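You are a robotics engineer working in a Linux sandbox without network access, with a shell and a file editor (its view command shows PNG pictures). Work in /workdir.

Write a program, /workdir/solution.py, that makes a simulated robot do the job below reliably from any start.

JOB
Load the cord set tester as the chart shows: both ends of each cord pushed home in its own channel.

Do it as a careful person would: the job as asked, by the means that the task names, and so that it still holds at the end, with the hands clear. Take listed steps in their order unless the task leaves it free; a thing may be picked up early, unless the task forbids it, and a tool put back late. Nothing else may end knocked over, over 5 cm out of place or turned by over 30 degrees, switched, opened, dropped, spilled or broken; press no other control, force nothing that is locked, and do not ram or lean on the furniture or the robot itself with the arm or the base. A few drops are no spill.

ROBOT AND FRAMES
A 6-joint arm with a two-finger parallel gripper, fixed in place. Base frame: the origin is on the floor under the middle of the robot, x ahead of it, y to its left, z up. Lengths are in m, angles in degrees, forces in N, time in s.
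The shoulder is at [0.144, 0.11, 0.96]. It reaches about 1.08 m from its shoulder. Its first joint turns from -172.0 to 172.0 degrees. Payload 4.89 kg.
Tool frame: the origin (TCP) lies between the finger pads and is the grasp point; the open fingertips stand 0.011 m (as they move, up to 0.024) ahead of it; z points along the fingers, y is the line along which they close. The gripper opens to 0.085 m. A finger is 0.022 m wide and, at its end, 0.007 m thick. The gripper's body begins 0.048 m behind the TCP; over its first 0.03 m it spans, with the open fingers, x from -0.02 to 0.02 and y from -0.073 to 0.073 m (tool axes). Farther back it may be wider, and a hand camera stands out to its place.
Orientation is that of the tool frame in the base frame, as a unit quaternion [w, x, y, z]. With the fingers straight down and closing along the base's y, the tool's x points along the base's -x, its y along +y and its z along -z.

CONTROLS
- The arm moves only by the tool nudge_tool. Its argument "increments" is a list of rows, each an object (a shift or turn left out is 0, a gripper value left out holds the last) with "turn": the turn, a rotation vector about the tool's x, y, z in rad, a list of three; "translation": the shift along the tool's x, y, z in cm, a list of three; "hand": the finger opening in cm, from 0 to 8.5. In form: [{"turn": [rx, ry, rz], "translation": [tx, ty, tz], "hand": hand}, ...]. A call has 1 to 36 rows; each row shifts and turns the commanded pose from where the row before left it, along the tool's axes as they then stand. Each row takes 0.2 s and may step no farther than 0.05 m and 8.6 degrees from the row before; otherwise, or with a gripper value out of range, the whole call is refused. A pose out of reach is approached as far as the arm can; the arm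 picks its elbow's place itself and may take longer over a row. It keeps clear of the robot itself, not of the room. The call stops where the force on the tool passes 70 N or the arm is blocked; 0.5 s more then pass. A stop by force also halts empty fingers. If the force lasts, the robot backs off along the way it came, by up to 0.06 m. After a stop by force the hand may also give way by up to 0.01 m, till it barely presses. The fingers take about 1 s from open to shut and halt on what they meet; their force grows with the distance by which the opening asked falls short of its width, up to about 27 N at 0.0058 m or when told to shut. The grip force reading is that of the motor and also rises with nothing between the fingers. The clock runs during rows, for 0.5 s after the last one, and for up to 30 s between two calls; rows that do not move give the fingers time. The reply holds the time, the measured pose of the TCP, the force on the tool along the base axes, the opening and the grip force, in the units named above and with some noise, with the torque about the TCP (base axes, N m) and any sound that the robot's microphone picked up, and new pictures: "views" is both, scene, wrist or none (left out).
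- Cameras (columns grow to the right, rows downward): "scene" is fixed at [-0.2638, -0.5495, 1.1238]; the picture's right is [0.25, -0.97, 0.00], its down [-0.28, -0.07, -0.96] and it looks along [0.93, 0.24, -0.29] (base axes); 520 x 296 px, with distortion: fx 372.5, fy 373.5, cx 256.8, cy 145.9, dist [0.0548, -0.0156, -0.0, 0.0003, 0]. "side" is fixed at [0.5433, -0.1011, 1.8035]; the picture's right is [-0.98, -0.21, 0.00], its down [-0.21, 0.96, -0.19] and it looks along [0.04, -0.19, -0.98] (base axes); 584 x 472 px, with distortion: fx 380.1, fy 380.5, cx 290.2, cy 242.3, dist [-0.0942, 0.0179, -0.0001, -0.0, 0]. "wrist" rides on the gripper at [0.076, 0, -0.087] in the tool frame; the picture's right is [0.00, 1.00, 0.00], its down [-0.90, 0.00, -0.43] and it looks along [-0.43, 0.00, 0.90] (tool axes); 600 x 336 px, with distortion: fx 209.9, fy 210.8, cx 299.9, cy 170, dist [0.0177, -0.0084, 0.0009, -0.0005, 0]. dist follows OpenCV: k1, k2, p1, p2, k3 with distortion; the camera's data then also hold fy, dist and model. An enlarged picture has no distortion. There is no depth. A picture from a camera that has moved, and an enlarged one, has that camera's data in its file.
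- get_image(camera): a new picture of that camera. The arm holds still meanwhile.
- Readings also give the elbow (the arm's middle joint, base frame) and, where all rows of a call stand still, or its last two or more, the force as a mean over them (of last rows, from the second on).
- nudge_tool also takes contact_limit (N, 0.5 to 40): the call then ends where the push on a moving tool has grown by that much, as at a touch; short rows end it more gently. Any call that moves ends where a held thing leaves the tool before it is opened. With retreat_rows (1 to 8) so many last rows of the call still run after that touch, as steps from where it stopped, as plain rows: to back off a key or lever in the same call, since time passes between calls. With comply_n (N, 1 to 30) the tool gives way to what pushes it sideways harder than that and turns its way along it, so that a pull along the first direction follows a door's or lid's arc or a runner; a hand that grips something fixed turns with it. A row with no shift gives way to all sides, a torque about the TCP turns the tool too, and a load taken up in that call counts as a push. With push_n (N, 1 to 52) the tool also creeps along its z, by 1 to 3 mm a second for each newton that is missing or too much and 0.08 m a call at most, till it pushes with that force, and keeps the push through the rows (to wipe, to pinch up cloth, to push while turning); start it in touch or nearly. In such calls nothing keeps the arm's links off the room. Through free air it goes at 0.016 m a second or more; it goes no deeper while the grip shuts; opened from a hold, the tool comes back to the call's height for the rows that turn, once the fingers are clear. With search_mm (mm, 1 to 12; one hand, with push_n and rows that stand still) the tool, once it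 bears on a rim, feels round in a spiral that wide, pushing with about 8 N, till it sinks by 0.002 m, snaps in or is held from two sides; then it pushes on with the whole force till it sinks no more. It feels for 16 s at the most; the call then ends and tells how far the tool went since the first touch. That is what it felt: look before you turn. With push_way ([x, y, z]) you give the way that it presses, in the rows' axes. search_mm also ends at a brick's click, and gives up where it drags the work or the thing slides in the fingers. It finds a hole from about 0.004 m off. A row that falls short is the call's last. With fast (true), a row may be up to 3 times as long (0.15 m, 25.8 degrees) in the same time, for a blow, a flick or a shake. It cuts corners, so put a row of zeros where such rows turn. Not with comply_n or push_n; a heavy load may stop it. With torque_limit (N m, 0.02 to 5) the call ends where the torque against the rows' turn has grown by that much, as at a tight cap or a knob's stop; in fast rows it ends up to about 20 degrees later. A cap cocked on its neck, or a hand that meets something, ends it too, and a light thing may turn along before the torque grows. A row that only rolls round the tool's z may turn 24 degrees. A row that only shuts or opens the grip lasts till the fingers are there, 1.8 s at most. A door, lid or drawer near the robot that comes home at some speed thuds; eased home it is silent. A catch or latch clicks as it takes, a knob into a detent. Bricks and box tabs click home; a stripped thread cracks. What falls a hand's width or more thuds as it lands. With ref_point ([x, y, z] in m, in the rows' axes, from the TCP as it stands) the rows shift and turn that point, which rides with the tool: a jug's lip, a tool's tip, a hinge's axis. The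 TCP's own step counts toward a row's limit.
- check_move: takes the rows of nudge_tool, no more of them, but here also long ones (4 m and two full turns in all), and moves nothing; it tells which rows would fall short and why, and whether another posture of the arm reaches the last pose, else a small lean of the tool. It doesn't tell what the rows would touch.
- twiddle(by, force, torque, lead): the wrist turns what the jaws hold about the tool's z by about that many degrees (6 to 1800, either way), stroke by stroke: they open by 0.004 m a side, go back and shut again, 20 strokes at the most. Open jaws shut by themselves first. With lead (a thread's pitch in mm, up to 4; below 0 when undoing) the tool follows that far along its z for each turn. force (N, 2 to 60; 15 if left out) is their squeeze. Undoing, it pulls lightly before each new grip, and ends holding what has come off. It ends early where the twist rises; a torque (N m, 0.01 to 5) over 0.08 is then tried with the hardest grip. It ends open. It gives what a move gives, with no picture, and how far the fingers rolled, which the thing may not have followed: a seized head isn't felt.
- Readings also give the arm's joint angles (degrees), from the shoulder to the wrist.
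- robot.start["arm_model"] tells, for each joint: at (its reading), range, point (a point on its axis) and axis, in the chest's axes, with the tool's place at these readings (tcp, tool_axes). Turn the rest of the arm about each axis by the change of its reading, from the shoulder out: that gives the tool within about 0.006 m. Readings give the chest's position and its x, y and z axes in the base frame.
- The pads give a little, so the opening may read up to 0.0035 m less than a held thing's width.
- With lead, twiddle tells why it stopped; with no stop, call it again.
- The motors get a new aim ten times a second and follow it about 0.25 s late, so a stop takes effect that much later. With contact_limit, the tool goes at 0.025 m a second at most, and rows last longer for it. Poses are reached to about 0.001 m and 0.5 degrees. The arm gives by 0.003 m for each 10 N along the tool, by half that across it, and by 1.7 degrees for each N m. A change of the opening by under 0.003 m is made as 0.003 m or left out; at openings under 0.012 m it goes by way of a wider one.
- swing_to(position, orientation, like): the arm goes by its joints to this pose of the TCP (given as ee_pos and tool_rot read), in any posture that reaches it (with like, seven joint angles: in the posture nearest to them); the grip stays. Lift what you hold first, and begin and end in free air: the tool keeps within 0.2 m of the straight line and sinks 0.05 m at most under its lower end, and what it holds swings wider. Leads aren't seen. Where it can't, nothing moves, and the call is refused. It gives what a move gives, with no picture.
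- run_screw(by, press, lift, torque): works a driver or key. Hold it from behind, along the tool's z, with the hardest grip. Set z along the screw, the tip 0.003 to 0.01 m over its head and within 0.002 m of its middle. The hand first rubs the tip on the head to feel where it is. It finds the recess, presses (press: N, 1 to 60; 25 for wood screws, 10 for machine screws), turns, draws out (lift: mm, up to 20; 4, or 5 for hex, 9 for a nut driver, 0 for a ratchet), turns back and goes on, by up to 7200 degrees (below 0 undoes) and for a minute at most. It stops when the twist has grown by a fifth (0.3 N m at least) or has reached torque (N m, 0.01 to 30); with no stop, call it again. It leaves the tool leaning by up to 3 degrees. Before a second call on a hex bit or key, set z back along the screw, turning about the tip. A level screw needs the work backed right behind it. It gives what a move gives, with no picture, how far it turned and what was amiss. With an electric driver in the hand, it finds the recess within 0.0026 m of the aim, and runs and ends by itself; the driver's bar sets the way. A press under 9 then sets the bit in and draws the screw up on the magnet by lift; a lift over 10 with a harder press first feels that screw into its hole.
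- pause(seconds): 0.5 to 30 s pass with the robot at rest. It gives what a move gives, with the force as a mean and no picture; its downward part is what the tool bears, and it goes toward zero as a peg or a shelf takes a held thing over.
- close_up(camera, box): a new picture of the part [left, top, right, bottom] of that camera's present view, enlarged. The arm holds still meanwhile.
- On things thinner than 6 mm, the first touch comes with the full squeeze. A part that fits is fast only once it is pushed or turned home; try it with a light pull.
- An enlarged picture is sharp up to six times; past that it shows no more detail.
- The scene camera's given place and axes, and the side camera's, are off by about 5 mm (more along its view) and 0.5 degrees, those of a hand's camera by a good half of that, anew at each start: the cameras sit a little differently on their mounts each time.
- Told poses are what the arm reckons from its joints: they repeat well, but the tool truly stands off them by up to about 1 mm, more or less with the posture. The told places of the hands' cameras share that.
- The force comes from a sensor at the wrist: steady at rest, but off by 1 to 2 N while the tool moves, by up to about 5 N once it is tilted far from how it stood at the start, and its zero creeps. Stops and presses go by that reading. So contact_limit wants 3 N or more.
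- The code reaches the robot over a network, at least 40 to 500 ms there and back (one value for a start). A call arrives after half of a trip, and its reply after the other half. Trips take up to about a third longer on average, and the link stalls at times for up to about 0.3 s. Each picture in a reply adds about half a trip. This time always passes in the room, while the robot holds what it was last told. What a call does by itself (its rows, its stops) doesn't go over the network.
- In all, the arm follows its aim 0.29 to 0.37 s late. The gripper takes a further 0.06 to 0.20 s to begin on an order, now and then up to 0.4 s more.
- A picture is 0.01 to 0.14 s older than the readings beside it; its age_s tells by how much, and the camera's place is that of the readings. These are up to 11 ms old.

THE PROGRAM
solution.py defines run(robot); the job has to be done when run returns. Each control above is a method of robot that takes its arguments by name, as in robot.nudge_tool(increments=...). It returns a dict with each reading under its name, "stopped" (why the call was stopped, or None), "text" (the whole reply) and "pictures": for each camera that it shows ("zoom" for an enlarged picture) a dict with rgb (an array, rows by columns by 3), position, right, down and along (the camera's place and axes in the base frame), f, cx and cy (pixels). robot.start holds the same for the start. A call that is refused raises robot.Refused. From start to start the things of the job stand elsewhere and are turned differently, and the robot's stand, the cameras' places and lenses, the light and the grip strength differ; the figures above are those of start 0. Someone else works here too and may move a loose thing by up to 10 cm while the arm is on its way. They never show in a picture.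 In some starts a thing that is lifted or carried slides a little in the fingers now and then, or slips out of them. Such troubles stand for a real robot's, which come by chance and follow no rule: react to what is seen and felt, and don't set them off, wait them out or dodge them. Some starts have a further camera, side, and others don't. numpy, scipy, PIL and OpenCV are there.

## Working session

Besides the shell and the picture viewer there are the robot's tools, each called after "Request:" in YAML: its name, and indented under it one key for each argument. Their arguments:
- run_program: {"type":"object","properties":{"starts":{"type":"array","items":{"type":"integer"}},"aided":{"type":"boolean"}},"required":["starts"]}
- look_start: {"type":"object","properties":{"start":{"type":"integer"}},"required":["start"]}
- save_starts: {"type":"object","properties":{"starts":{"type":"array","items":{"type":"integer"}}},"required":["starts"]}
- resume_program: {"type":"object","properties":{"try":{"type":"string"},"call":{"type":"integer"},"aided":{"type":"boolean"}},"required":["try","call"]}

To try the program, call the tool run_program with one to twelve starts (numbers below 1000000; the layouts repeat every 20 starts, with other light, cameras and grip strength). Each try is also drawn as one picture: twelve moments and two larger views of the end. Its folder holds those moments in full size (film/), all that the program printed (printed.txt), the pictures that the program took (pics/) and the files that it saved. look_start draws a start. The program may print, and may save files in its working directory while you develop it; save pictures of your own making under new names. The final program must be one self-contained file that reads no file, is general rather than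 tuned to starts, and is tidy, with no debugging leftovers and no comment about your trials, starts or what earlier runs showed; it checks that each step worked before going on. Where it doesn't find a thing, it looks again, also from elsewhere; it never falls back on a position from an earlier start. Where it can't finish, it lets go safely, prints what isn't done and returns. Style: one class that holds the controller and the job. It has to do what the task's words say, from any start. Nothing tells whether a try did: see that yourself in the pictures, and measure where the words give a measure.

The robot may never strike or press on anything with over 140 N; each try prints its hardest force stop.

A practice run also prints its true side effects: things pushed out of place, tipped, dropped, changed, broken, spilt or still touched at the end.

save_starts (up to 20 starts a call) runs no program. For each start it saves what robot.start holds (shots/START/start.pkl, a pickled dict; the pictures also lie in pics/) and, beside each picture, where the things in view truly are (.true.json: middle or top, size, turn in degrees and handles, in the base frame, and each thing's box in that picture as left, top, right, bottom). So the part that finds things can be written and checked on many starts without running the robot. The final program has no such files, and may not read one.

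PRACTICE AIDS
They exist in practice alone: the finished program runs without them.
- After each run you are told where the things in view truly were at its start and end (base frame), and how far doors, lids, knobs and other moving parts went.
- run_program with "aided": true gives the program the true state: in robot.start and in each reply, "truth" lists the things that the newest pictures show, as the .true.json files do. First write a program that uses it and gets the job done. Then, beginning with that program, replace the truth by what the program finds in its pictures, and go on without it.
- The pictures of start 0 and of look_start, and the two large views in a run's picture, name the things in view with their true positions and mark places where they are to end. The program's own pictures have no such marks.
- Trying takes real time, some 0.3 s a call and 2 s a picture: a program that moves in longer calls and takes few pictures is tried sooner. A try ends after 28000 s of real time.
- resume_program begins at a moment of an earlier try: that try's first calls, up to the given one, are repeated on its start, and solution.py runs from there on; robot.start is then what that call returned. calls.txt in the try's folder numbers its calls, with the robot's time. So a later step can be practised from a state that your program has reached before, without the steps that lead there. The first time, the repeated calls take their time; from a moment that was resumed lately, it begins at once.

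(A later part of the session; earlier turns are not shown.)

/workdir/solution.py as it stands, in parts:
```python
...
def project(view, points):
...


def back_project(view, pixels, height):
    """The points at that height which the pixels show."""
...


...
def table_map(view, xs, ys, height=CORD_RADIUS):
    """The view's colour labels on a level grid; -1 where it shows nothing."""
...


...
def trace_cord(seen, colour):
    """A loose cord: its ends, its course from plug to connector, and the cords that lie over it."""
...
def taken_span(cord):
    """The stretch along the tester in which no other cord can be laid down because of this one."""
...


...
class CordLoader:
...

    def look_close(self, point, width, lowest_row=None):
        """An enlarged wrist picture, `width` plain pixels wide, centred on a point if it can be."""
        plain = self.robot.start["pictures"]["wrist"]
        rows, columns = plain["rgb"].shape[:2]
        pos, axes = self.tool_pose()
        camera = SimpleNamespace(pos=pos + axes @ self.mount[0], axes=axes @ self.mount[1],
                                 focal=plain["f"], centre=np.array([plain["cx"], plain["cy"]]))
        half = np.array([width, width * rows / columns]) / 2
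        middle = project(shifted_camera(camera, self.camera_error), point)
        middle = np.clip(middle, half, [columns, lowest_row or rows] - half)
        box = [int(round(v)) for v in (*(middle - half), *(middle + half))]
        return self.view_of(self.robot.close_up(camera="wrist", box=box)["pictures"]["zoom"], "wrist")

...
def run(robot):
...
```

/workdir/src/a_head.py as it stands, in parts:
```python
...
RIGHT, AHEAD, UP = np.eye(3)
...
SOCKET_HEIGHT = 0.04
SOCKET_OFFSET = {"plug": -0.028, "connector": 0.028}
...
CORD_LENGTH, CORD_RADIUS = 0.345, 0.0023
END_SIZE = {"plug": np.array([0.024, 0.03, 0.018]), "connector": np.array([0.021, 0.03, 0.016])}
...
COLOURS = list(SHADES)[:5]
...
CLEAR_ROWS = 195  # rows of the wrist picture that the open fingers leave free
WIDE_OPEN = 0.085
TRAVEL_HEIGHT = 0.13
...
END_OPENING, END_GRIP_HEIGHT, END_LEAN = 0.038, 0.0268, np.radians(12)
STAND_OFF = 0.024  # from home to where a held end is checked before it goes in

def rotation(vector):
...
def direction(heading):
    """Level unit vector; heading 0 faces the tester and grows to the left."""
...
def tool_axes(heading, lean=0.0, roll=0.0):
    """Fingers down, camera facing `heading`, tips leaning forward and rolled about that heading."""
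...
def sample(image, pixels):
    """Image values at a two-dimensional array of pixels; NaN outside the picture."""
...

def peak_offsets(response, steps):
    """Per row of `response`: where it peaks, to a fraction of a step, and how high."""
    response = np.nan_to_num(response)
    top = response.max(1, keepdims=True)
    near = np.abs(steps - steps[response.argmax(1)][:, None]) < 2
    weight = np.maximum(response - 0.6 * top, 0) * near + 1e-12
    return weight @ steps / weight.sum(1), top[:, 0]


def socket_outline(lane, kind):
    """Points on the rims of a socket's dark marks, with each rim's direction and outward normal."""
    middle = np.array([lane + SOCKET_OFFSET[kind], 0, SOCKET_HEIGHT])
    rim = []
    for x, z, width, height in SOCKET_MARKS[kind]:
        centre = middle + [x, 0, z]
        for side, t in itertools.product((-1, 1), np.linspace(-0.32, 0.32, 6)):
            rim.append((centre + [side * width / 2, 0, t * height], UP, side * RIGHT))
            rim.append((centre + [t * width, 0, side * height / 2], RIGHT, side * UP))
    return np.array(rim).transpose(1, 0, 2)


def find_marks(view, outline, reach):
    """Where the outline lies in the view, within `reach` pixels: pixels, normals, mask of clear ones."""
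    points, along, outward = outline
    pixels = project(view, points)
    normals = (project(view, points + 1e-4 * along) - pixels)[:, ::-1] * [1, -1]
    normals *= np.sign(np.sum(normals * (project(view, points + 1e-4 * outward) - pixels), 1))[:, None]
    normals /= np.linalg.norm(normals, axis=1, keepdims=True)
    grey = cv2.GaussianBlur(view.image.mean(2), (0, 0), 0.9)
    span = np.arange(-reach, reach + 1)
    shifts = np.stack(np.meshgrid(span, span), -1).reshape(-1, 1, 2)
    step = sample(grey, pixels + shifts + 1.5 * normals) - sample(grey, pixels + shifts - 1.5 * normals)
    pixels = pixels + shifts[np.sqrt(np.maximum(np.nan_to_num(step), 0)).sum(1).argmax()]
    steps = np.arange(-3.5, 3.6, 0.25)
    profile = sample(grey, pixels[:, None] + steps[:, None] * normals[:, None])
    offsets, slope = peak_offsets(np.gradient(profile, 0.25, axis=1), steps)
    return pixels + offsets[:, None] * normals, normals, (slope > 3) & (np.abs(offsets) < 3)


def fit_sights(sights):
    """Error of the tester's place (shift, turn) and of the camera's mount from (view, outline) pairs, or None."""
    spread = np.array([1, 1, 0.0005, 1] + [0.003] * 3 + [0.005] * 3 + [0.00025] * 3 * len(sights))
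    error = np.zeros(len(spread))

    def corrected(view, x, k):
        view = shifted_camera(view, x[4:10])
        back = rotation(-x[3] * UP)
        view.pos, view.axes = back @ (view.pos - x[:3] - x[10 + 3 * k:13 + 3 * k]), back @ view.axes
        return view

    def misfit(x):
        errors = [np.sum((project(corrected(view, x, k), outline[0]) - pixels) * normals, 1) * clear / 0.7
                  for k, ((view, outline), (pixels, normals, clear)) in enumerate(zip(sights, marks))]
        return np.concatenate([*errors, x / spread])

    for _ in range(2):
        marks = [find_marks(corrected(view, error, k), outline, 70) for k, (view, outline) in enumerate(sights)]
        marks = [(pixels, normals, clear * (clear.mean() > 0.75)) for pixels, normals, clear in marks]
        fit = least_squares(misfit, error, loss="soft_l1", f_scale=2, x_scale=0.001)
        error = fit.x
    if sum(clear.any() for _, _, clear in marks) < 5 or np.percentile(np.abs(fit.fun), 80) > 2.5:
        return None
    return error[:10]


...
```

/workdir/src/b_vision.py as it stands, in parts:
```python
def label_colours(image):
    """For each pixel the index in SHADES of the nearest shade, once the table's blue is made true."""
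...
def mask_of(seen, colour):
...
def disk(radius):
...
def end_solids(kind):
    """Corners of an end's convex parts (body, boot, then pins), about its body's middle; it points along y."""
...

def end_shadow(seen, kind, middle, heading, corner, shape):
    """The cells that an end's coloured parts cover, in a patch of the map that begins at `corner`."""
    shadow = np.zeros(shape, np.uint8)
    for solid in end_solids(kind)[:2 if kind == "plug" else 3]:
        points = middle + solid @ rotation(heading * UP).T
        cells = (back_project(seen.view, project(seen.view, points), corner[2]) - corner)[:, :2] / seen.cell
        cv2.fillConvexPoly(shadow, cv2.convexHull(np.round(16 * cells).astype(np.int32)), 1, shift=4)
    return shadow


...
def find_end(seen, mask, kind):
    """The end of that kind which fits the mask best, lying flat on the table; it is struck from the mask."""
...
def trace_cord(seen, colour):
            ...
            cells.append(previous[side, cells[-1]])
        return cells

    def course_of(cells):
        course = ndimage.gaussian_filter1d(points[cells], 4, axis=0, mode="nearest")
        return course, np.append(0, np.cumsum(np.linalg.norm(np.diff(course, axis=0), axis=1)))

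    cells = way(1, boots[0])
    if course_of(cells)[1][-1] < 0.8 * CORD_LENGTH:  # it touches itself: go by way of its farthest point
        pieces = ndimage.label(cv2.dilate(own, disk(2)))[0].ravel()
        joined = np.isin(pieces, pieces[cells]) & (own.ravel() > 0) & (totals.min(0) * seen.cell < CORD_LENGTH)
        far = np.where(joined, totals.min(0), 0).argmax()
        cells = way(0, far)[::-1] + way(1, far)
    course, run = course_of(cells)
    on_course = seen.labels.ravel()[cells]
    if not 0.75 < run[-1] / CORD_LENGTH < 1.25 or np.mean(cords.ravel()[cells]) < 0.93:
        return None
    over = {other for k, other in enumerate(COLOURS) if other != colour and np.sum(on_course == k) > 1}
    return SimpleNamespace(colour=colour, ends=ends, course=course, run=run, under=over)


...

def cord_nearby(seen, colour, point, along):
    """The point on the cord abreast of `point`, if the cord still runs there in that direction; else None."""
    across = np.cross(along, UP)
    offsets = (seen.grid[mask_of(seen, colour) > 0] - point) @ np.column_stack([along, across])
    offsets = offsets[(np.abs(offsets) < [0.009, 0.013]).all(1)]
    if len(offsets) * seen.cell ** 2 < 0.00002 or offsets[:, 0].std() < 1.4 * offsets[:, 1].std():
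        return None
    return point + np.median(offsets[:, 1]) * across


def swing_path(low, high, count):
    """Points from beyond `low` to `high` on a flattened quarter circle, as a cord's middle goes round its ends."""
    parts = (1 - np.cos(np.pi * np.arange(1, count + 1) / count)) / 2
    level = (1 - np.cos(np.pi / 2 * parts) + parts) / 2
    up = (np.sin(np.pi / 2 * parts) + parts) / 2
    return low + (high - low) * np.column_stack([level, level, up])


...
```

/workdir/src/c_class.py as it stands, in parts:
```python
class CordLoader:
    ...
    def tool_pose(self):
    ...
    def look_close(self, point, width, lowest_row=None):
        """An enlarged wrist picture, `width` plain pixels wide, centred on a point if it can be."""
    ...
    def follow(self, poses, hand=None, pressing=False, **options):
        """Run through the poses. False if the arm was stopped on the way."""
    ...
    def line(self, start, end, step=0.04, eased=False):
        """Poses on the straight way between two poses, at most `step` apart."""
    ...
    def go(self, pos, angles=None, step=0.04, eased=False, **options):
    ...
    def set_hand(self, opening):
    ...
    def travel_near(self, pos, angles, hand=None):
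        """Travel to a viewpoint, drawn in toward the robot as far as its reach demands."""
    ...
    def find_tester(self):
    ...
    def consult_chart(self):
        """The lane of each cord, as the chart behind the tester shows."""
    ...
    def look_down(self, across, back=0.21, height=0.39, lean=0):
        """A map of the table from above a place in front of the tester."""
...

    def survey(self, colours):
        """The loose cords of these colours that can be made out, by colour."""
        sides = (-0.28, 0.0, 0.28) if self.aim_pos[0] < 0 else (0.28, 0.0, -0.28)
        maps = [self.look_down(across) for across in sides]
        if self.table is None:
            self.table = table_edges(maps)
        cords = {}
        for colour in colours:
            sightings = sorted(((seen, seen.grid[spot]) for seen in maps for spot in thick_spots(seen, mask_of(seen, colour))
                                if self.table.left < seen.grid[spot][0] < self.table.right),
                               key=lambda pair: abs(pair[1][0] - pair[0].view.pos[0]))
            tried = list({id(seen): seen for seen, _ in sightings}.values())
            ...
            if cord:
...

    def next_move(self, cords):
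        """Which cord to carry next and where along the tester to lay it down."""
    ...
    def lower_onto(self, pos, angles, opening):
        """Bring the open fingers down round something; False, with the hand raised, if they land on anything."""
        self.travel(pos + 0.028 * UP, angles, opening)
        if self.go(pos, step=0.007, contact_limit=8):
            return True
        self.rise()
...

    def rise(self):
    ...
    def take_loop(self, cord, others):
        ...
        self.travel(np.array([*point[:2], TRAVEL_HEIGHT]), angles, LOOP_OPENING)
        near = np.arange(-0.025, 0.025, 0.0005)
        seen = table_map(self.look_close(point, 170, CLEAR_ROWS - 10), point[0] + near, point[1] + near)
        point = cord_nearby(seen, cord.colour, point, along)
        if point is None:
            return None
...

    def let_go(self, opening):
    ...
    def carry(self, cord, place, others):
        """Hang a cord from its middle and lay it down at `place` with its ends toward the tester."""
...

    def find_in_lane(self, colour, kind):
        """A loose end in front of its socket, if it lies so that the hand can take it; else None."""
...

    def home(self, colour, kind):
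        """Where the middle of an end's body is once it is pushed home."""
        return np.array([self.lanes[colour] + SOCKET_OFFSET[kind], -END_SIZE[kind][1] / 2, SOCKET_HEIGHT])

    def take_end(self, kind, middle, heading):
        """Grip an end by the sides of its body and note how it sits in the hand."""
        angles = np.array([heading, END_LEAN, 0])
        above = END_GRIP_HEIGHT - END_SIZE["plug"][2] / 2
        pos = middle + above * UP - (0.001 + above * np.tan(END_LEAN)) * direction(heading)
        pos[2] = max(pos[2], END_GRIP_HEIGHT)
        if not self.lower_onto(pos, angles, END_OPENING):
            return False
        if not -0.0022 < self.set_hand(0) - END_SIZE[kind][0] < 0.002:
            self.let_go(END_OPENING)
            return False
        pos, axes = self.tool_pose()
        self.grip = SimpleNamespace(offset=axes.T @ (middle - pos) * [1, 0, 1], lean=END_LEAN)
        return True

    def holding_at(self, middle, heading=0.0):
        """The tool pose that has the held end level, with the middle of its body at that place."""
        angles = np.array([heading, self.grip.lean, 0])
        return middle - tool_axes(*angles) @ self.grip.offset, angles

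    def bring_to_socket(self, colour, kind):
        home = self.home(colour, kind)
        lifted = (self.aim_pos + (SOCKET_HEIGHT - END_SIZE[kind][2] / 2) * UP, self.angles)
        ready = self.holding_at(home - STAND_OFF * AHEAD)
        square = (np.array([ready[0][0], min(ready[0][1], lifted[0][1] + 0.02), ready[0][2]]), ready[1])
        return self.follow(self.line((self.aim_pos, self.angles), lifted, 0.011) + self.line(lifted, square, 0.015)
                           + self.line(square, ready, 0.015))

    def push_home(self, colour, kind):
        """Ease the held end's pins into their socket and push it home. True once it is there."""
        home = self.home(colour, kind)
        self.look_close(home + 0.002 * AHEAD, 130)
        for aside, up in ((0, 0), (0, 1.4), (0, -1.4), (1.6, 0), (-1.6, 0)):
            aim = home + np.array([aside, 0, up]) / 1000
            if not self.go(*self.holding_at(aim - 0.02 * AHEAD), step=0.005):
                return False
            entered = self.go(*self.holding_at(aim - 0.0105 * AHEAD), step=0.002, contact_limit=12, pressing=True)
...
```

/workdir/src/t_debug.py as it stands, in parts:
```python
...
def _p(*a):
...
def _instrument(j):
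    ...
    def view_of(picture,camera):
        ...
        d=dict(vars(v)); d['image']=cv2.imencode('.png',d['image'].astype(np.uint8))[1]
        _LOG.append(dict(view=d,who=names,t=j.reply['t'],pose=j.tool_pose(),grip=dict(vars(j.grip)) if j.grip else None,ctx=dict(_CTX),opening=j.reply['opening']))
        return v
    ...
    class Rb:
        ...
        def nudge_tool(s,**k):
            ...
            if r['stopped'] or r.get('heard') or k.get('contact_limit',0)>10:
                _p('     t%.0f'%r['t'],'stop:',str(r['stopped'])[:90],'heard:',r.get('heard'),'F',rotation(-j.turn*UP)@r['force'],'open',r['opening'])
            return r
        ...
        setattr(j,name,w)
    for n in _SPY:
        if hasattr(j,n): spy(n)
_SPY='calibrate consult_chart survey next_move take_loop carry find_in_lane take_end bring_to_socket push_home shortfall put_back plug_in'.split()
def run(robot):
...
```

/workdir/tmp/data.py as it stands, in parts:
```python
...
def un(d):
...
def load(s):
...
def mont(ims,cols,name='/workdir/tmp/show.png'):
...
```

View /workdir/runs/010_start1/film.png

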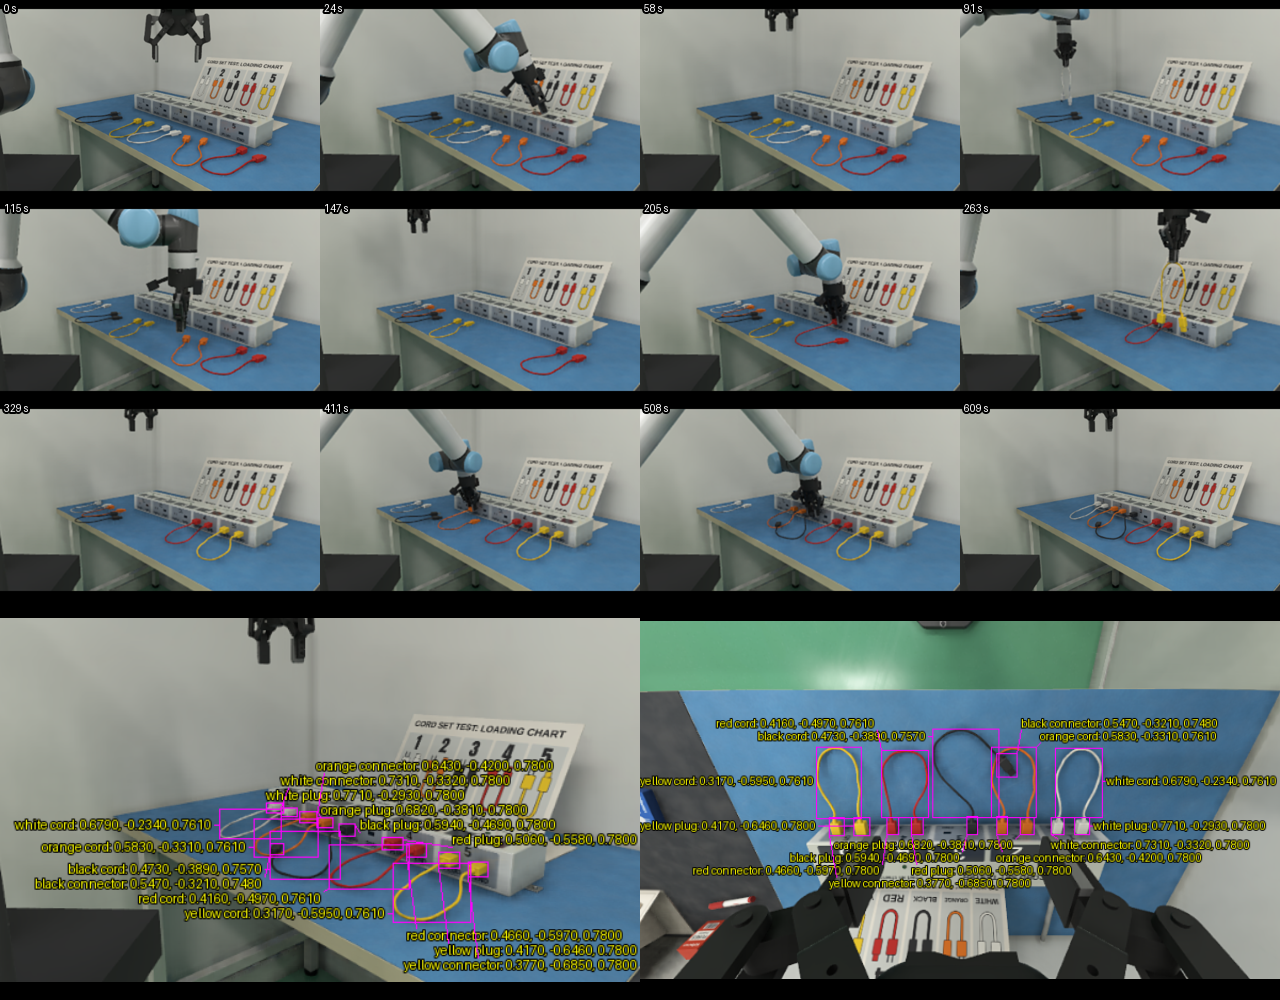

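```bash
cd /workdir/tmp && cat >> data.py <<'EOF'
def log(run):
    o=pickle.load(open(glob.glob(f'/workdir/runs/{run}/log.pkl')[0],'rb'))
    for e in o['log']:
        d=dict(e['view']); d['image']=cv2.imdecode(d['image'],1); e['v']=un(d)
    return o
PAL=np.array([[255,255,255],[255,140,0],[0,0,0],[255,0,0],[255,255,0],[60,110,170],[70,140,100],[120,200,150],[128,128,128],[90,0,90]],np.uint8)
def mapof(v):
    import solution as S
    seen=S.back_project(v,np.array([[0,0],v.image.shape[1::-1]]),0); near,far=np.sort(seen[:,1])
    return S.table_map(v,np.arange(*np.sort(seen[:,0]),0.001),np.arange(near,min(far,0),0.001))
EOF
cat > sv.py <<'EOF'
"""sv.py run t0 t1 [trace]: show the pictures of a run between two times"""
from data import *
import solution as S
o=log(sys.argv[1]); t0,t1=map(float,sys.argv[2:4]); ims=[]; mode=sys.argv[4] if len(sys.argv)>4 else ''
for e in o['log']:
    if not t0<=e['t']<=t1: continue
    v=e['v']; im=v.image.astype(np.uint8).copy(); who=[w for w in e['who'] if w not in('w','look_close','<listcomp>','<genexpr>')]
    if mode and mode!='trace' and not any(m in who for m in mode.split(',')): continue
    if mode=='trace' and 'survey' in who:
        m=mapof(v)
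        for c in S.COLOURS:
            k=S.trace_cord(m,c)
            if k:
                cv2.polylines(im,[np.round(S.project(v,k.course)).astype(np.int32)],False,(255,0,255),1)
                for end in k.ends.values(): cv2.putText(im,c[0]+end.kind[0]+'%.0f'%(end.score*100),tuple(S.project(v,end.middle).astype(int)),0,0.4,(0,255,255),1)
                print('%.0f'%e['t'],c,np.round(S.taken_span(k),3),'L%.3f'%k.run[-1],k.under)
    im=np.ascontiguousarray(im[::-1,::-1]) if mode!='trace' else im
    cv2.putText(im,'%.0f %s'%(e['t'],who[0]),(3,14),0,0.5,(0,255,0),1); ims.append(im)
mont(ims[:12],3)
EOF
python3 sv.py 010_start1 33 63 trace | grep black; tail -1 ../runs/010_start1/log.txt | cut -c150-
```

```text
35 black [-0.411 -0.169] L0.343 set()
55 black [-0.411 -0.169] L0.342 set()
58 black [-0.369 -0.168] L0.427 set()
or'}} table namespace(left=np.float64(-0.6169493563522626), right=np.float64(0.5262849073388222), front=np.float64(-0.2940577860391878)) err [ 0.4  1.7 -0.8  3.  -1.6  0.3] origin [0.5839, -0.4977, 0.7398]
```

View /workdir/tmp/show.png

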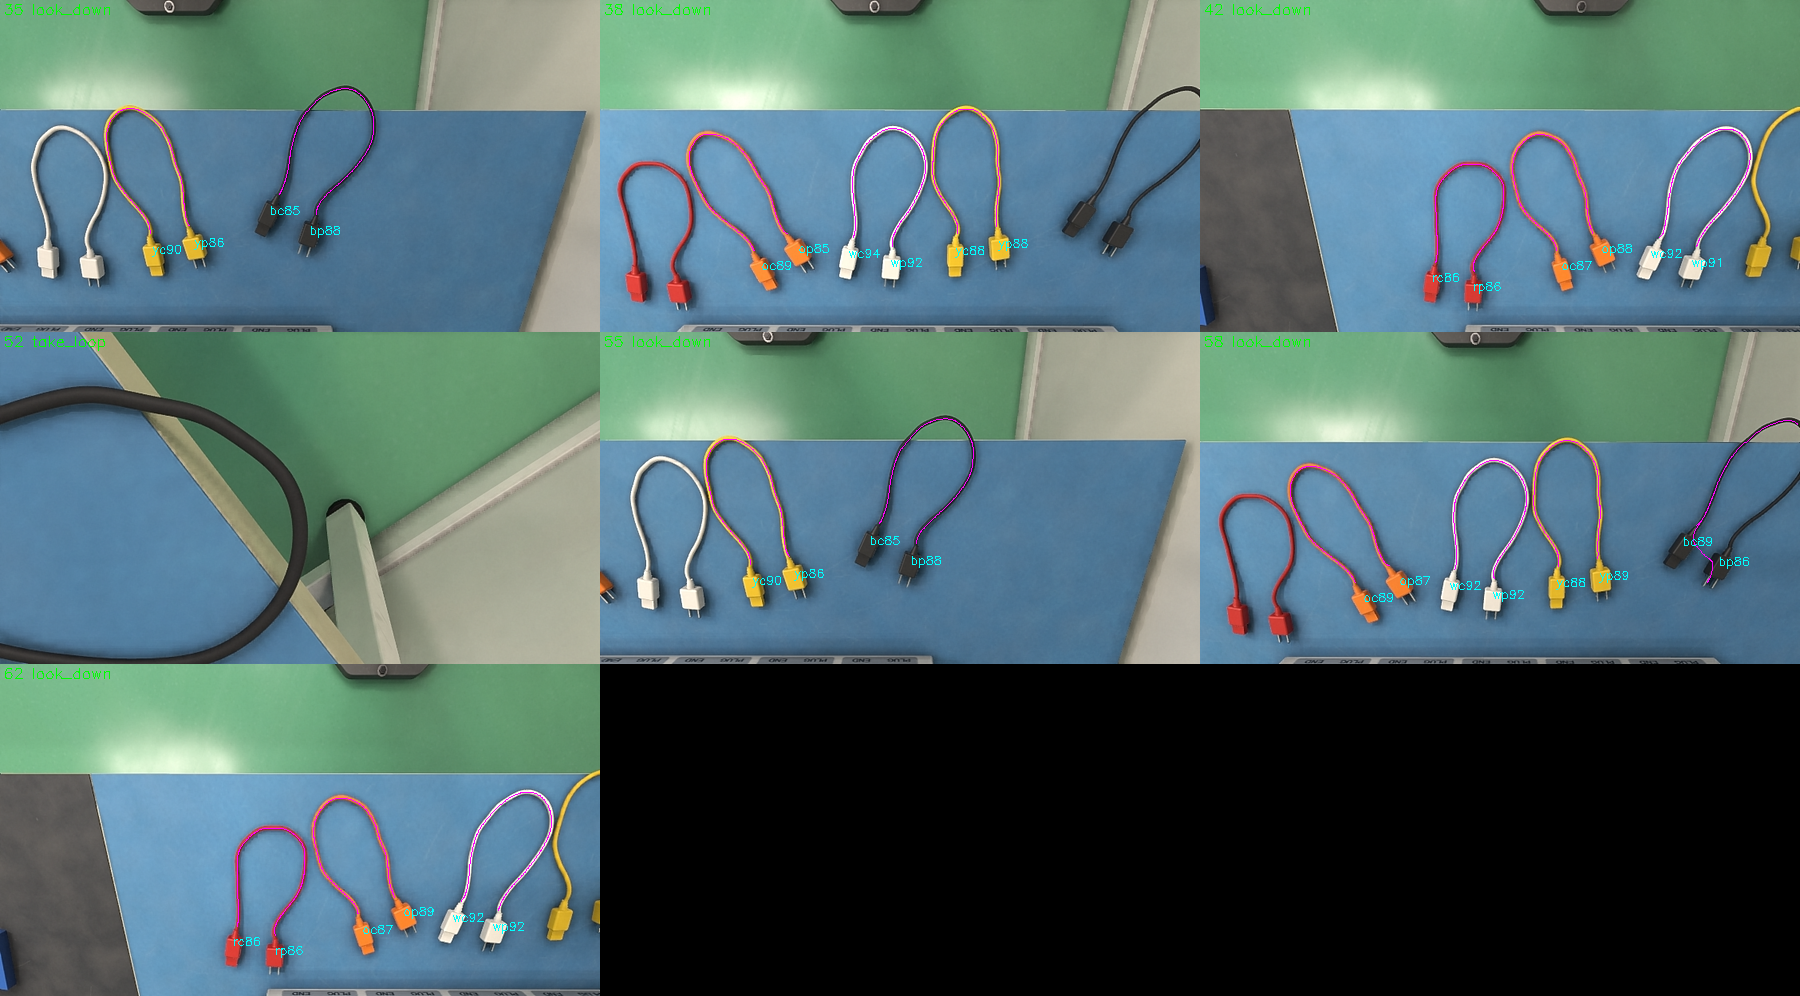

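```bash
cd /workdir/tmp && python3 sv.py 010_start1 0 700 push_home
```

```text
(no output)
```

View /workdir/tmp/show.png

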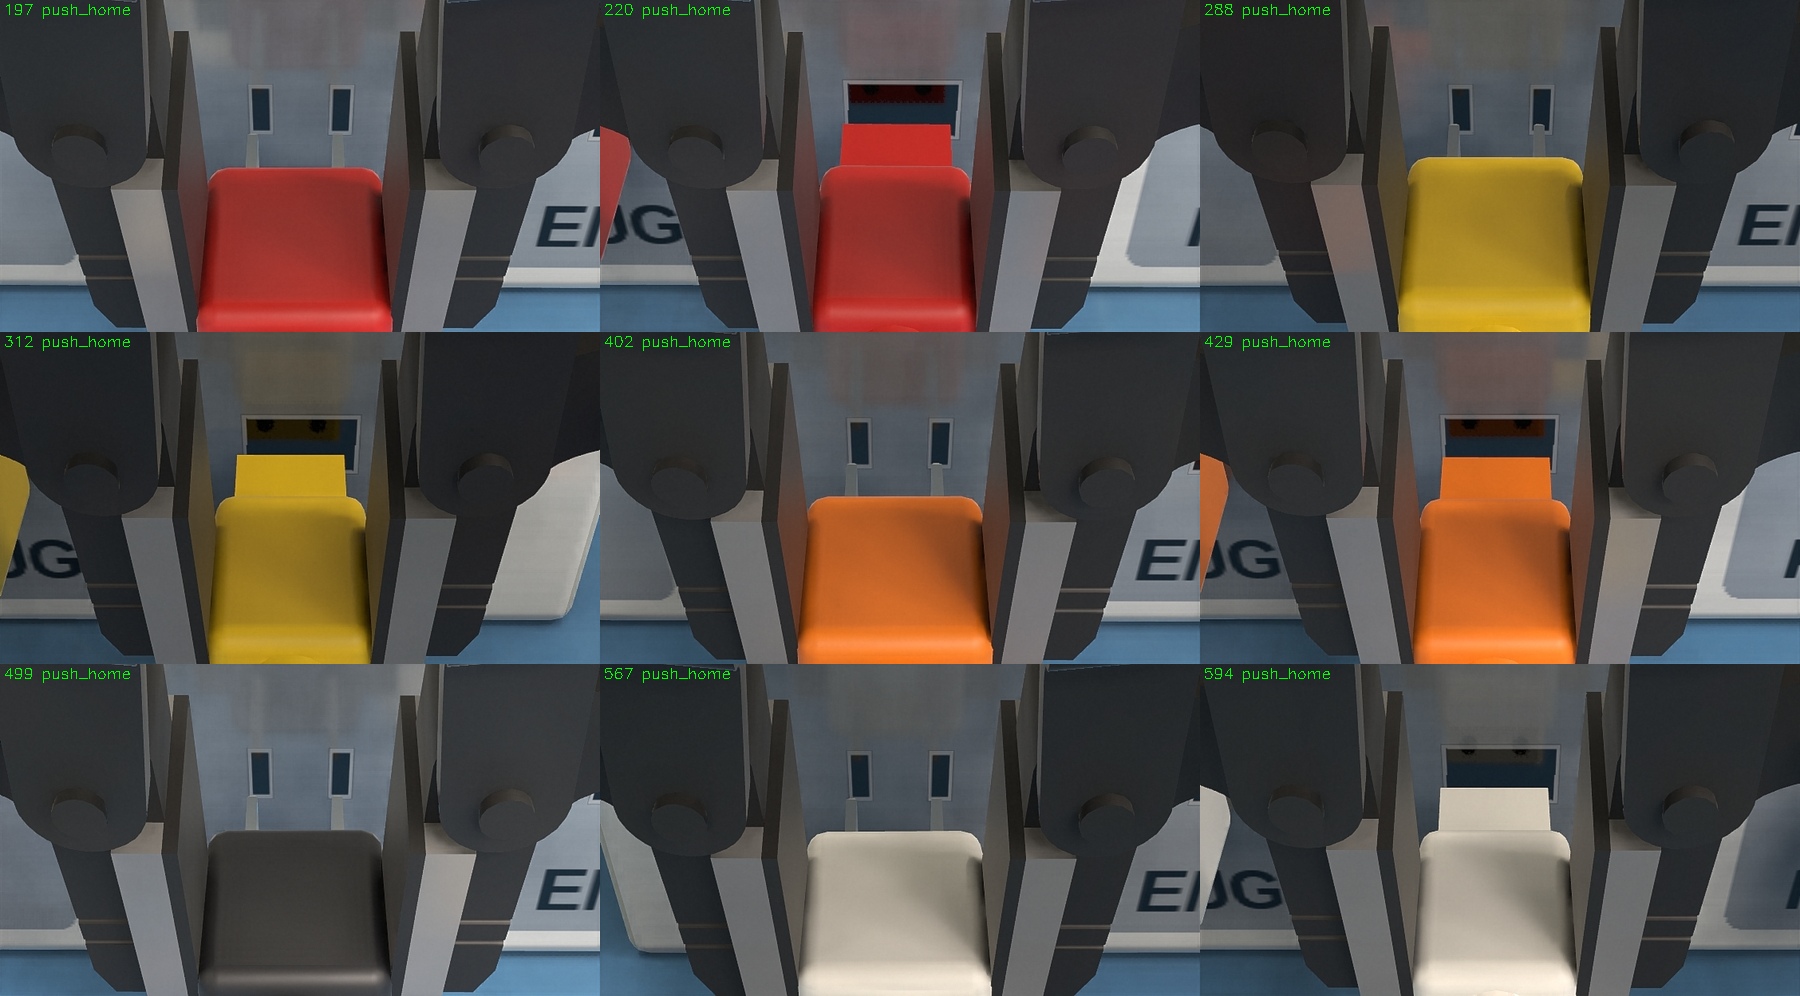

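```bash
cd /workdir && python3 - <<'EOF'
p='src/a_head.py'; s=open(p).read()
old=s[s.index("def find_marks("):s.index("def fit_sights(")]
new='''def find_edges(view, pixels, normals, reach, dark_inside):
    """Where an outline lies in the view, within `reach` pixels: its pixels and a mask of the clear ones."""
    image = cv2.GaussianBlur(view.image, (0, 0), 0.9)

    def contrast(places, width):
        step = np.nan_to_num(sample(image, places + width * normals) - sample(image, places - width * normals))
        return np.maximum(step.mean(-1), 0) if dark_inside else np.linalg.norm(step, axis=-1) / 3 ** 0.5

    span = np.arange(-reach, reach + 1)
    shifts = np.stack(np.meshgrid(span, span), -1).reshape(-1, 1, 2)
    pixels = pixels + shifts[np.sqrt(contrast(pixels + shifts, 1.5)).sum(1).argmax()]
    steps = np.arange(-3.5, 3.6, 0.25)
    slopes = contrast(pixels + steps[:, None, None] * normals, 0.5).T
    near = np.abs(steps - steps[slopes.argmax(1)][:, None]) < 2
    weights = np.maximum(slopes - 0.6 * slopes.max(1, keepdims=True), 0) * near + 1e-12
    offsets = weights @ steps / weights.sum(1)
    return pixels + offsets[:, None] * normals, (slopes.max(1) > 2.5) & (np.abs(offsets) < 3)


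def find_marks(view, outline, reach):
    """Where a socket's outline lies in the view: pixels, normals and a mask of the clear ones."""
    points, along, outward = outline
    pixels = project(view, points)
    normals = (project(view, points + 1e-4 * along) - pixels)[:, ::-1] * [1, -1]
    normals *= np.sign(np.sum(normals * (project(view, points + 1e-4 * outward) - pixels), 1))[:, None]
    normals /= np.linalg.norm(normals, axis=1, keepdims=True)
    pixels, clear = find_edges(view, pixels, normals, reach, True)
    return pixels, normals, clear


def level_shift(view, point, expected, found, normals, clear):
    """The level shift of a thing at `point` that takes its outline from where expected to where found, or None."""
    if clear.mean() < 0.55:
        return None
    gaps = np.sum((found - expected) * normals, 1)[clear]
    start = np.linalg.lstsq(normals[clear], gaps, rcond=None)[0]
    shift = least_squares(lambda x: normals[clear] @ x - gaps, start, loss="soft_l1", f_scale=0.7).x
    return back_project(view, project(view, point) + shift, point[2]) - point


'''
s=s.replace(old,new)
s=s.replace(s[s.index("def peak_offsets("):s.index("def socket_outline(")],"")
s=s.replace("STAND_OFF = 0.024","STAND_OFF = 0.029")
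open(p,'w').write(s)

p='src/b_vision.py'; s=open(p).read()
s=s.replace("def end_shadow(",'''def end_shift(view, kind, middle, heading, reach):
    """How far an end lies from `middle`, going by its outline and taking it to be level; None if it isn't seen."""
    solids = [middle + solid @ rotation(heading * UP).T for solid in end_solids(kind)]
    hulls = [cv2.convexHull(project(view, solid).astype(np.float32))[:, 0] for solid in solids]
    pixels, normals = [], []
    for hull in hulls[:2]:
        ring = np.vstack([hull, hull[:1]])
        run = np.append(0, np.cumsum(np.linalg.norm(np.diff(ring, axis=0), axis=1)))
        for at in np.arange(0, run[-1], run[-1] / (100 if hull is hulls[0] else 30)):
            side = np.searchsorted(run, at, "right") - 1
            along = (ring[side + 1] - ring[side]) / (run[side + 1] - run[side])
            pixel = ring[side] + (at - run[side]) * along
            if all(cv2.pointPolygonTest(other, pixel.tolist(), True) < -2 for other in hulls if other is not hull):
                pixels.append(pixel)
                normals.append([along[1], -along[0]])
    pixels, normals = np.array(pixels), np.array(normals)
    found, clear = find_edges(view, pixels, normals, reach, False)
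    return level_shift(view, middle, pixels, found, normals, clear)


def socket_shift(view, lane, kind):
    """How far a socket lies from where it is reckoned to be; None if it isn't seen."""
    outline = socket_outline(lane, kind)
    return level_shift(view, outline[0].mean(0), project(view, outline[0]), *find_marks(view, outline, 20))


def end_shadow(''')
old=s[s.index("    if course_of(cells)[1][-1] < 0.8"):s.index("        pieces = ndimage.label")]
s=s.replace(old,'''    if np.mean(cords.ravel()[cells]) < 0.93:
        return None
    if course_of(cells)[1][-1] < 0.8 * CORD_LENGTH:  # it touches itself: go by way of its farthest point
''')
s=s.replace("    if not 0.75 < run[-1] / CORD_LENGTH < 1.25 or np.mean(cords.ravel()[cells]) < 0.93:","    if not 0.75 < run[-1] / CORD_LENGTH < 1.2:")
old=s[s.index("def cord_nearby("):s.index("def swing_path(")]
s=s.replace(old,'''def cord_nearby(view, colour, point, along):
    """The point on the cord abreast of `point`, if the cord still runs there in that direction; else None."""
    across = np.cross(along, UP)
    offsets = np.arange(-0.02, 0.0201, 0.0005)
    grid = point + offsets[:, None, None] * across + np.arange(-0.007, 0.0071, 0.0005)[:, None] * along
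    own = (label_colours(view.image) == COLOURS.index(colour)).astype(np.float32)
    cover = np.nan_to_num(sample(own, project(view, grid))).mean(1)
    ridge = np.convolve(cover, np.array([-1] * 5 + [0] * 3 + [2] * 7 + [0] * 3 + [-1] * 5) / 14, "valid")
    return point + offsets[11 + ridge.argmax()] * across if ridge.max() > 0.35 else None


''')
open(p,'w').write(s)

p='src/c_class.py'; s=open(p).read()
s=s.replace("""                                if self.table.left < seen.grid[spot][0] < self.table.right),""","""                                if self.on_table(seen.grid[spot])),""")
s=s.replace("    def survey(self",'''    def on_table(self, point):
        return self.table.left < point[0] < self.table.right and point[1] > self.table.front - 0.015

    def survey(self''')
old=s[s.index("        near = np.arange(-0.025"):s.index("        if point is None:")]
s=s.replace(old,"        point = cord_nearby(self.look_close(point, 170, CLEAR_ROWS - 10), cord.colour, point, along)\n")
s=s.replace("""        if self.go(pos, step=0.007, contact_limit=8):
""","""        if self.go(pos, step=0.007, contact_limit=8) or self.aim_pos[2] < pos[2] + 0.002:
""")
old=s[s.index("    def find_in_lane("):]
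new='''    def home(self, colour, kind):
        """Where the middle of an end's body is once it is pushed home."""
        return np.array([self.lanes[colour] + SOCKET_OFFSET[kind], -END_SIZE[kind][1] / 2, SOCKET_HEIGHT])

    def find_in_lane(self, colour):
        """The next end to plug in, if the cord's loose ends lie fairly in front of their sockets; else None."""
        seen = self.look_down(self.lanes[colour], 0.115, 0.17, 9)
        mask = mask_of(seen, colour)
        for kind in self.seated[colour]:
            shadow = end_shadow(seen, kind, self.home(colour, kind), 0, seen.grid[0, 0], mask.shape)
            mask[cv2.dilate(shadow, disk(3)) > 0] = 0
        ends = [find_end(seen, mask, kind) for kind in ("connector", "plug") if kind not in self.seated[colour]]
        for end in ends:
            if not end or abs(end.heading) > np.radians(70) or abs(end.middle - self.home(colour, end.kind))[0] > 0.08:
                return None
        return ends[-1] if len(ends) == 1 or ends[0].middle[0] > ends[1].middle[0] + 0.02 else None

    def held_end(self):
        """Where the middle of the held end's body is, by the arm's reckoning."""
        pos, axes = self.tool_pose()
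        return pos + axes @ self.grip

    def holding_at(self, middle):
        """The tool pose that has the held end level and square to the tester, with its middle at that place."""
        angles = np.array([0, END_LEAN, 0])
        return middle - tool_axes(*angles) @ self.grip, angles

    def take_end(self, kind, middle, heading):
        """Grip an end by the sides of its body and note how it sits in the hand."""
        angles = np.array([heading, END_LEAN, 0])
        above = END_GRIP_HEIGHT - END_SIZE[kind][2] / 2
        pos = middle + above * UP - (0.001 + above * np.tan(END_LEAN)) * direction(heading)
        if not self.lower_onto(pos, angles, END_OPENING):
            return False
        shift = None
        if abs(self.set_hand(0) - END_SIZE[kind][0]) < 0.0022:
            pos, axes = self.tool_pose()
            self.grip = axes.T @ (middle - pos) * [1, 0, 1]
            shift = end_shift(self.look_close(middle, 190), kind, self.held_end(), heading, 30)
        if shift is None:
            self.let_go(END_OPENING)
            return False
        self.grip += axes.T @ shift
        return True

    def bring_to_socket(self, colour, kind):
        lifted = (self.aim_pos + (SOCKET_HEIGHT - END_SIZE[kind][2] / 2) * UP, self.angles)
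        ready = self.holding_at(self.home(colour, kind) - STAND_OFF * AHEAD)
        square = (np.array([ready[0][0], min(ready[0][1], lifted[0][1] + 0.02), ready[0][2]]), ready[1])
        return self.follow(self.line((self.aim_pos, self.angles), lifted, 0.011) + self.line(lifted, square, 0.015)
                           + self.line(square, ready, 0.015))

    def take_aim(self, colour, kind):
        """Where to push the held end to, from one picture of it and its socket. None if it has slipped."""
        home, held = self.home(colour, kind), self.held_end()
        view = self.look_close(held + 0.008 * AHEAD, 190)
        slip, socket = end_shift(view, kind, held, 0, 45), socket_shift(view, self.lanes[colour], kind)
        if slip is None or np.linalg.norm(slip) > 0.0015:
            return None
        return home if socket is None else home + (socket - slip) * RIGHT

    def ease_off(self):
        """Stop pushing: command the pose that the tool has."""
        self.aim_pos, self.aim_axes = self.tool_pose()
        self.follow([(self.aim_pos, self.angles)])

    def push_home(self, colour, kind):
        """Ease the held end's pins into their socket and push it home. True once it is there."""
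        for aside, up in ((0, 0), (0, 0.0013), (0, -0.0013), (0.0012, 0), (-0.0012, 0)):
            aim = self.take_aim(colour, kind)
            if aim is None or not self.go(*self.holding_at(aim + [aside, -0.019, up]), step=0.005):
                return False
            entered = self.go(*self.holding_at(aim + [aside, -0.0105, up]), step=0.002, contact_limit=13, pressing=True)
            if entered and self.held_end()[1] > aim[1] - 0.0135:
                self.go(*self.holding_at(aim + [aside / 2, 0.007, up / 2]), step=0.002, contact_limit=28, pressing=True)
                home = "snap" in str(self.reply.get("heard")) or self.held_end()[1] > aim[1] - 0.002
                self.ease_off()
                return home
            self.ease_off()
            self.go(*self.holding_at(aim - STAND_OFF * AHEAD), step=0.006)
        return False

    def put_back(self, colour, kind):
        """Draw the held end away from its socket and set it down on the table."""
        away = self.home(colour, kind) - 0.06 * AHEAD
        if self.reply["opening"] > 0.012 and self.go(*self.holding_at(away), step=0.005):
            self.go(*self.holding_at(np.array([*away[:2], END_SIZE[kind][2] / 2 + 0.002])), step=0.007, contact_limit=6)
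        self.let_go(END_OPENING)

    def seat_gap(self, view, colour, kind):
        """How far an end stands out of its socket; infinite if it isn't seen there."""
        shift = end_shift(view, kind, self.home(colour, kind), 0, 30)
        return np.inf if shift is None or abs(shift[0]) > 0.003 else -shift[1]

    def plug_in(self, colour):
        """Push both ends of a cord that lies in its lane home. False if it has to be laid anew."""
        for _ in range(10):
            end = self.find_in_lane(colour)
            if end is None:
                break
            if not self.take_end(end.kind, end.middle, end.heading):
                continue
            if self.bring_to_socket(colour, end.kind) and self.push_home(colour, end.kind):
                self.set_hand(END_OPENING)
                self.seat_gap(self.look_close(self.home(colour, end.kind), 190), colour, end.kind)
                self.rise()
                self.seated[colour].add(end.kind)
                if len(self.seated[colour]) == 2:
                    return True
            else:
                self.put_back(colour, end.kind)
        self.unplug(colour)
        return False

    def unplug(self, colour):
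        for kind in sorted(self.seated[colour]):
            if self.take_end(kind, self.home(colour, kind), 0):
                self.put_back(colour, kind)
                self.seated[colour].remove(kind)

    def inspect(self, colour):
        self.travel_near([self.lanes[colour], -0.05, TRAVEL_HEIGHT], np.zeros(3), WIDE_OPEN)
        view = self.look_close([self.lanes[colour], -0.02, SOCKET_HEIGHT], 170)
        return [self.seat_gap(view, colour, kind) for kind in END_SIZE]

    # ---- the job

    def load(self):
        self.find_tester()
        self.lanes = self.consult_chart()
        for _ in range(25):
            loose = [colour for colour in COLOURS if not self.seated[colour]]
            if not loose:
                break
            cords = self.survey(loose)
            if not cords:
                break
            colour, place = self.next_move(cords)
            self.detours += place != self.lanes[colour]
            others = [cord for cord in cords.values() if cord.colour != colour]
            if self.carry(cords[colour], place, others) and place == self.lanes[colour]:
                self.plug_in(colour)
        for colour in self.lanes:
            self.inspect(colour)
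        self.look_down(0.0)
'''
s=s.replace(old,new)
open(p,'w').write(s)
p='src/t_debug.py'; s=open(p).read()
s=s.replace("grip=dict(vars(j.grip)) if j.grip else None","grip=None if j.grip is None else j.grip.copy()")
s=s.replace("bring_to_socket push_home shortfall put_back plug_in","push_home put_back unplug inspect")
s=s.replace("    for n in _SPY:",'''    for fn in ('end_shift','socket_shift'):
        def mk(fn,f=globals()[fn]):
            def w(*a):
                r=f(*a); _p('      ',fn,_sys._getframe(1).f_code.co_name,None if r is None else r[:2]*1000); return r
            return w
        globals()[fn]=mk(fn)
    for n in _SPY:''')
s=s.replace("str(r['stopped'])[:90]","str(r['stopped'])[8:60]").replace("'open',r['opening'])","'open',r['opening'],'y %.1f'%(j.held_end()[1]*1000 if 0 else ((lambda w,x,y,z:(rotation(-j.turn*UP)@(r['ee_pos']-j.origin+Rotation.from_quat([x,y,z,w]).as_matrix()@j.grip))[1]*1000+15)(*r['tool_rot']) if j.grip is not None else 0)))")
open(p,'w').write(s)
EOF
cat src/a_head.py src/b_vision.py src/c_class.py src/t_debug.py > solution.py; cd tmp; python3 - <<'EOF'
from data import *
import solution as S
np.set_printoptions(suppress=True,precision=2)
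o=log('010_start1'); lanes=dict(zip(S.COLOURS,S.LANES))
for e in o['log']:
    if 'push_home' in e['who']:
        pos,ax=e['pose']; held=pos+ax@e['grip']['offset']; c,k=e['ctx']['colour'],e['ctx']['kind']
        a=S.end_shift(e['v'],k,held,0,30); b=S.socket_shift(e['v'],lanes[c],k)
        print(c,k,(held-[lanes[c]+S.SOCKET_OFFSET[k],0,0.04])*1000,None if a is None else a*1000,None if b is None else b*1000)
EOF
```

```text
red plug [  0.1  -39.09  -0.38] [-1.13 -0.31  0.  ] [-0.11  0.16 -0.  ]
red connector [ -0.08 -39.4   -0.6 ] None [ 0.27  0.23 -0.  ]
yellow plug [ -0.02 -38.99   0.  ] [-1.02  1.41  0.  ] [ 0.03  0.13 -0.  ]
yellow connector [ -0.53 -38.96  -0.41] None [ 0.03 -0.06 -0.  ]
orange plug [ -0.02 -38.52  -0.18] [-0.68  0.35  0.  ] [ 0.24  0.59 -0.  ]
orange connector [ -0.07 -39.53  -0.2 ] None [ 0.05 -0.2  -0.  ]Traceback (most recent call last):
  File "<stdin>", line 8, in <module>
  File "/workdir/solution.py", line 277, in end_shift
    along = (ring[side + 1] - ring[side]) / (run[side + 1] - run[side])
             ~~~~^^^^^^^^^^
IndexError: index 19 is out of bounds for axis 0 with size 19
```

```bash
cd /workdir && sed -i 's|for at in np.arange(0, run\[-1\], run\[-1\] / (100 if hull is hulls\[0\] else 30)):|for at in np.linspace(0, run[-1], 100 if hull is hulls[0] else 30, endpoint=False):|' src/b_vision.py && cat > mk.sh <<'EOF'
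#!/bin/sh
cd /workdir && cat src/a_head.py src/b_vision.py src/c_class.py src/t_debug.py > solution.py && python3 -c "import solution"
EOF
chmod +x mk.sh && ./mk.sh
```

```text
(no output)
```

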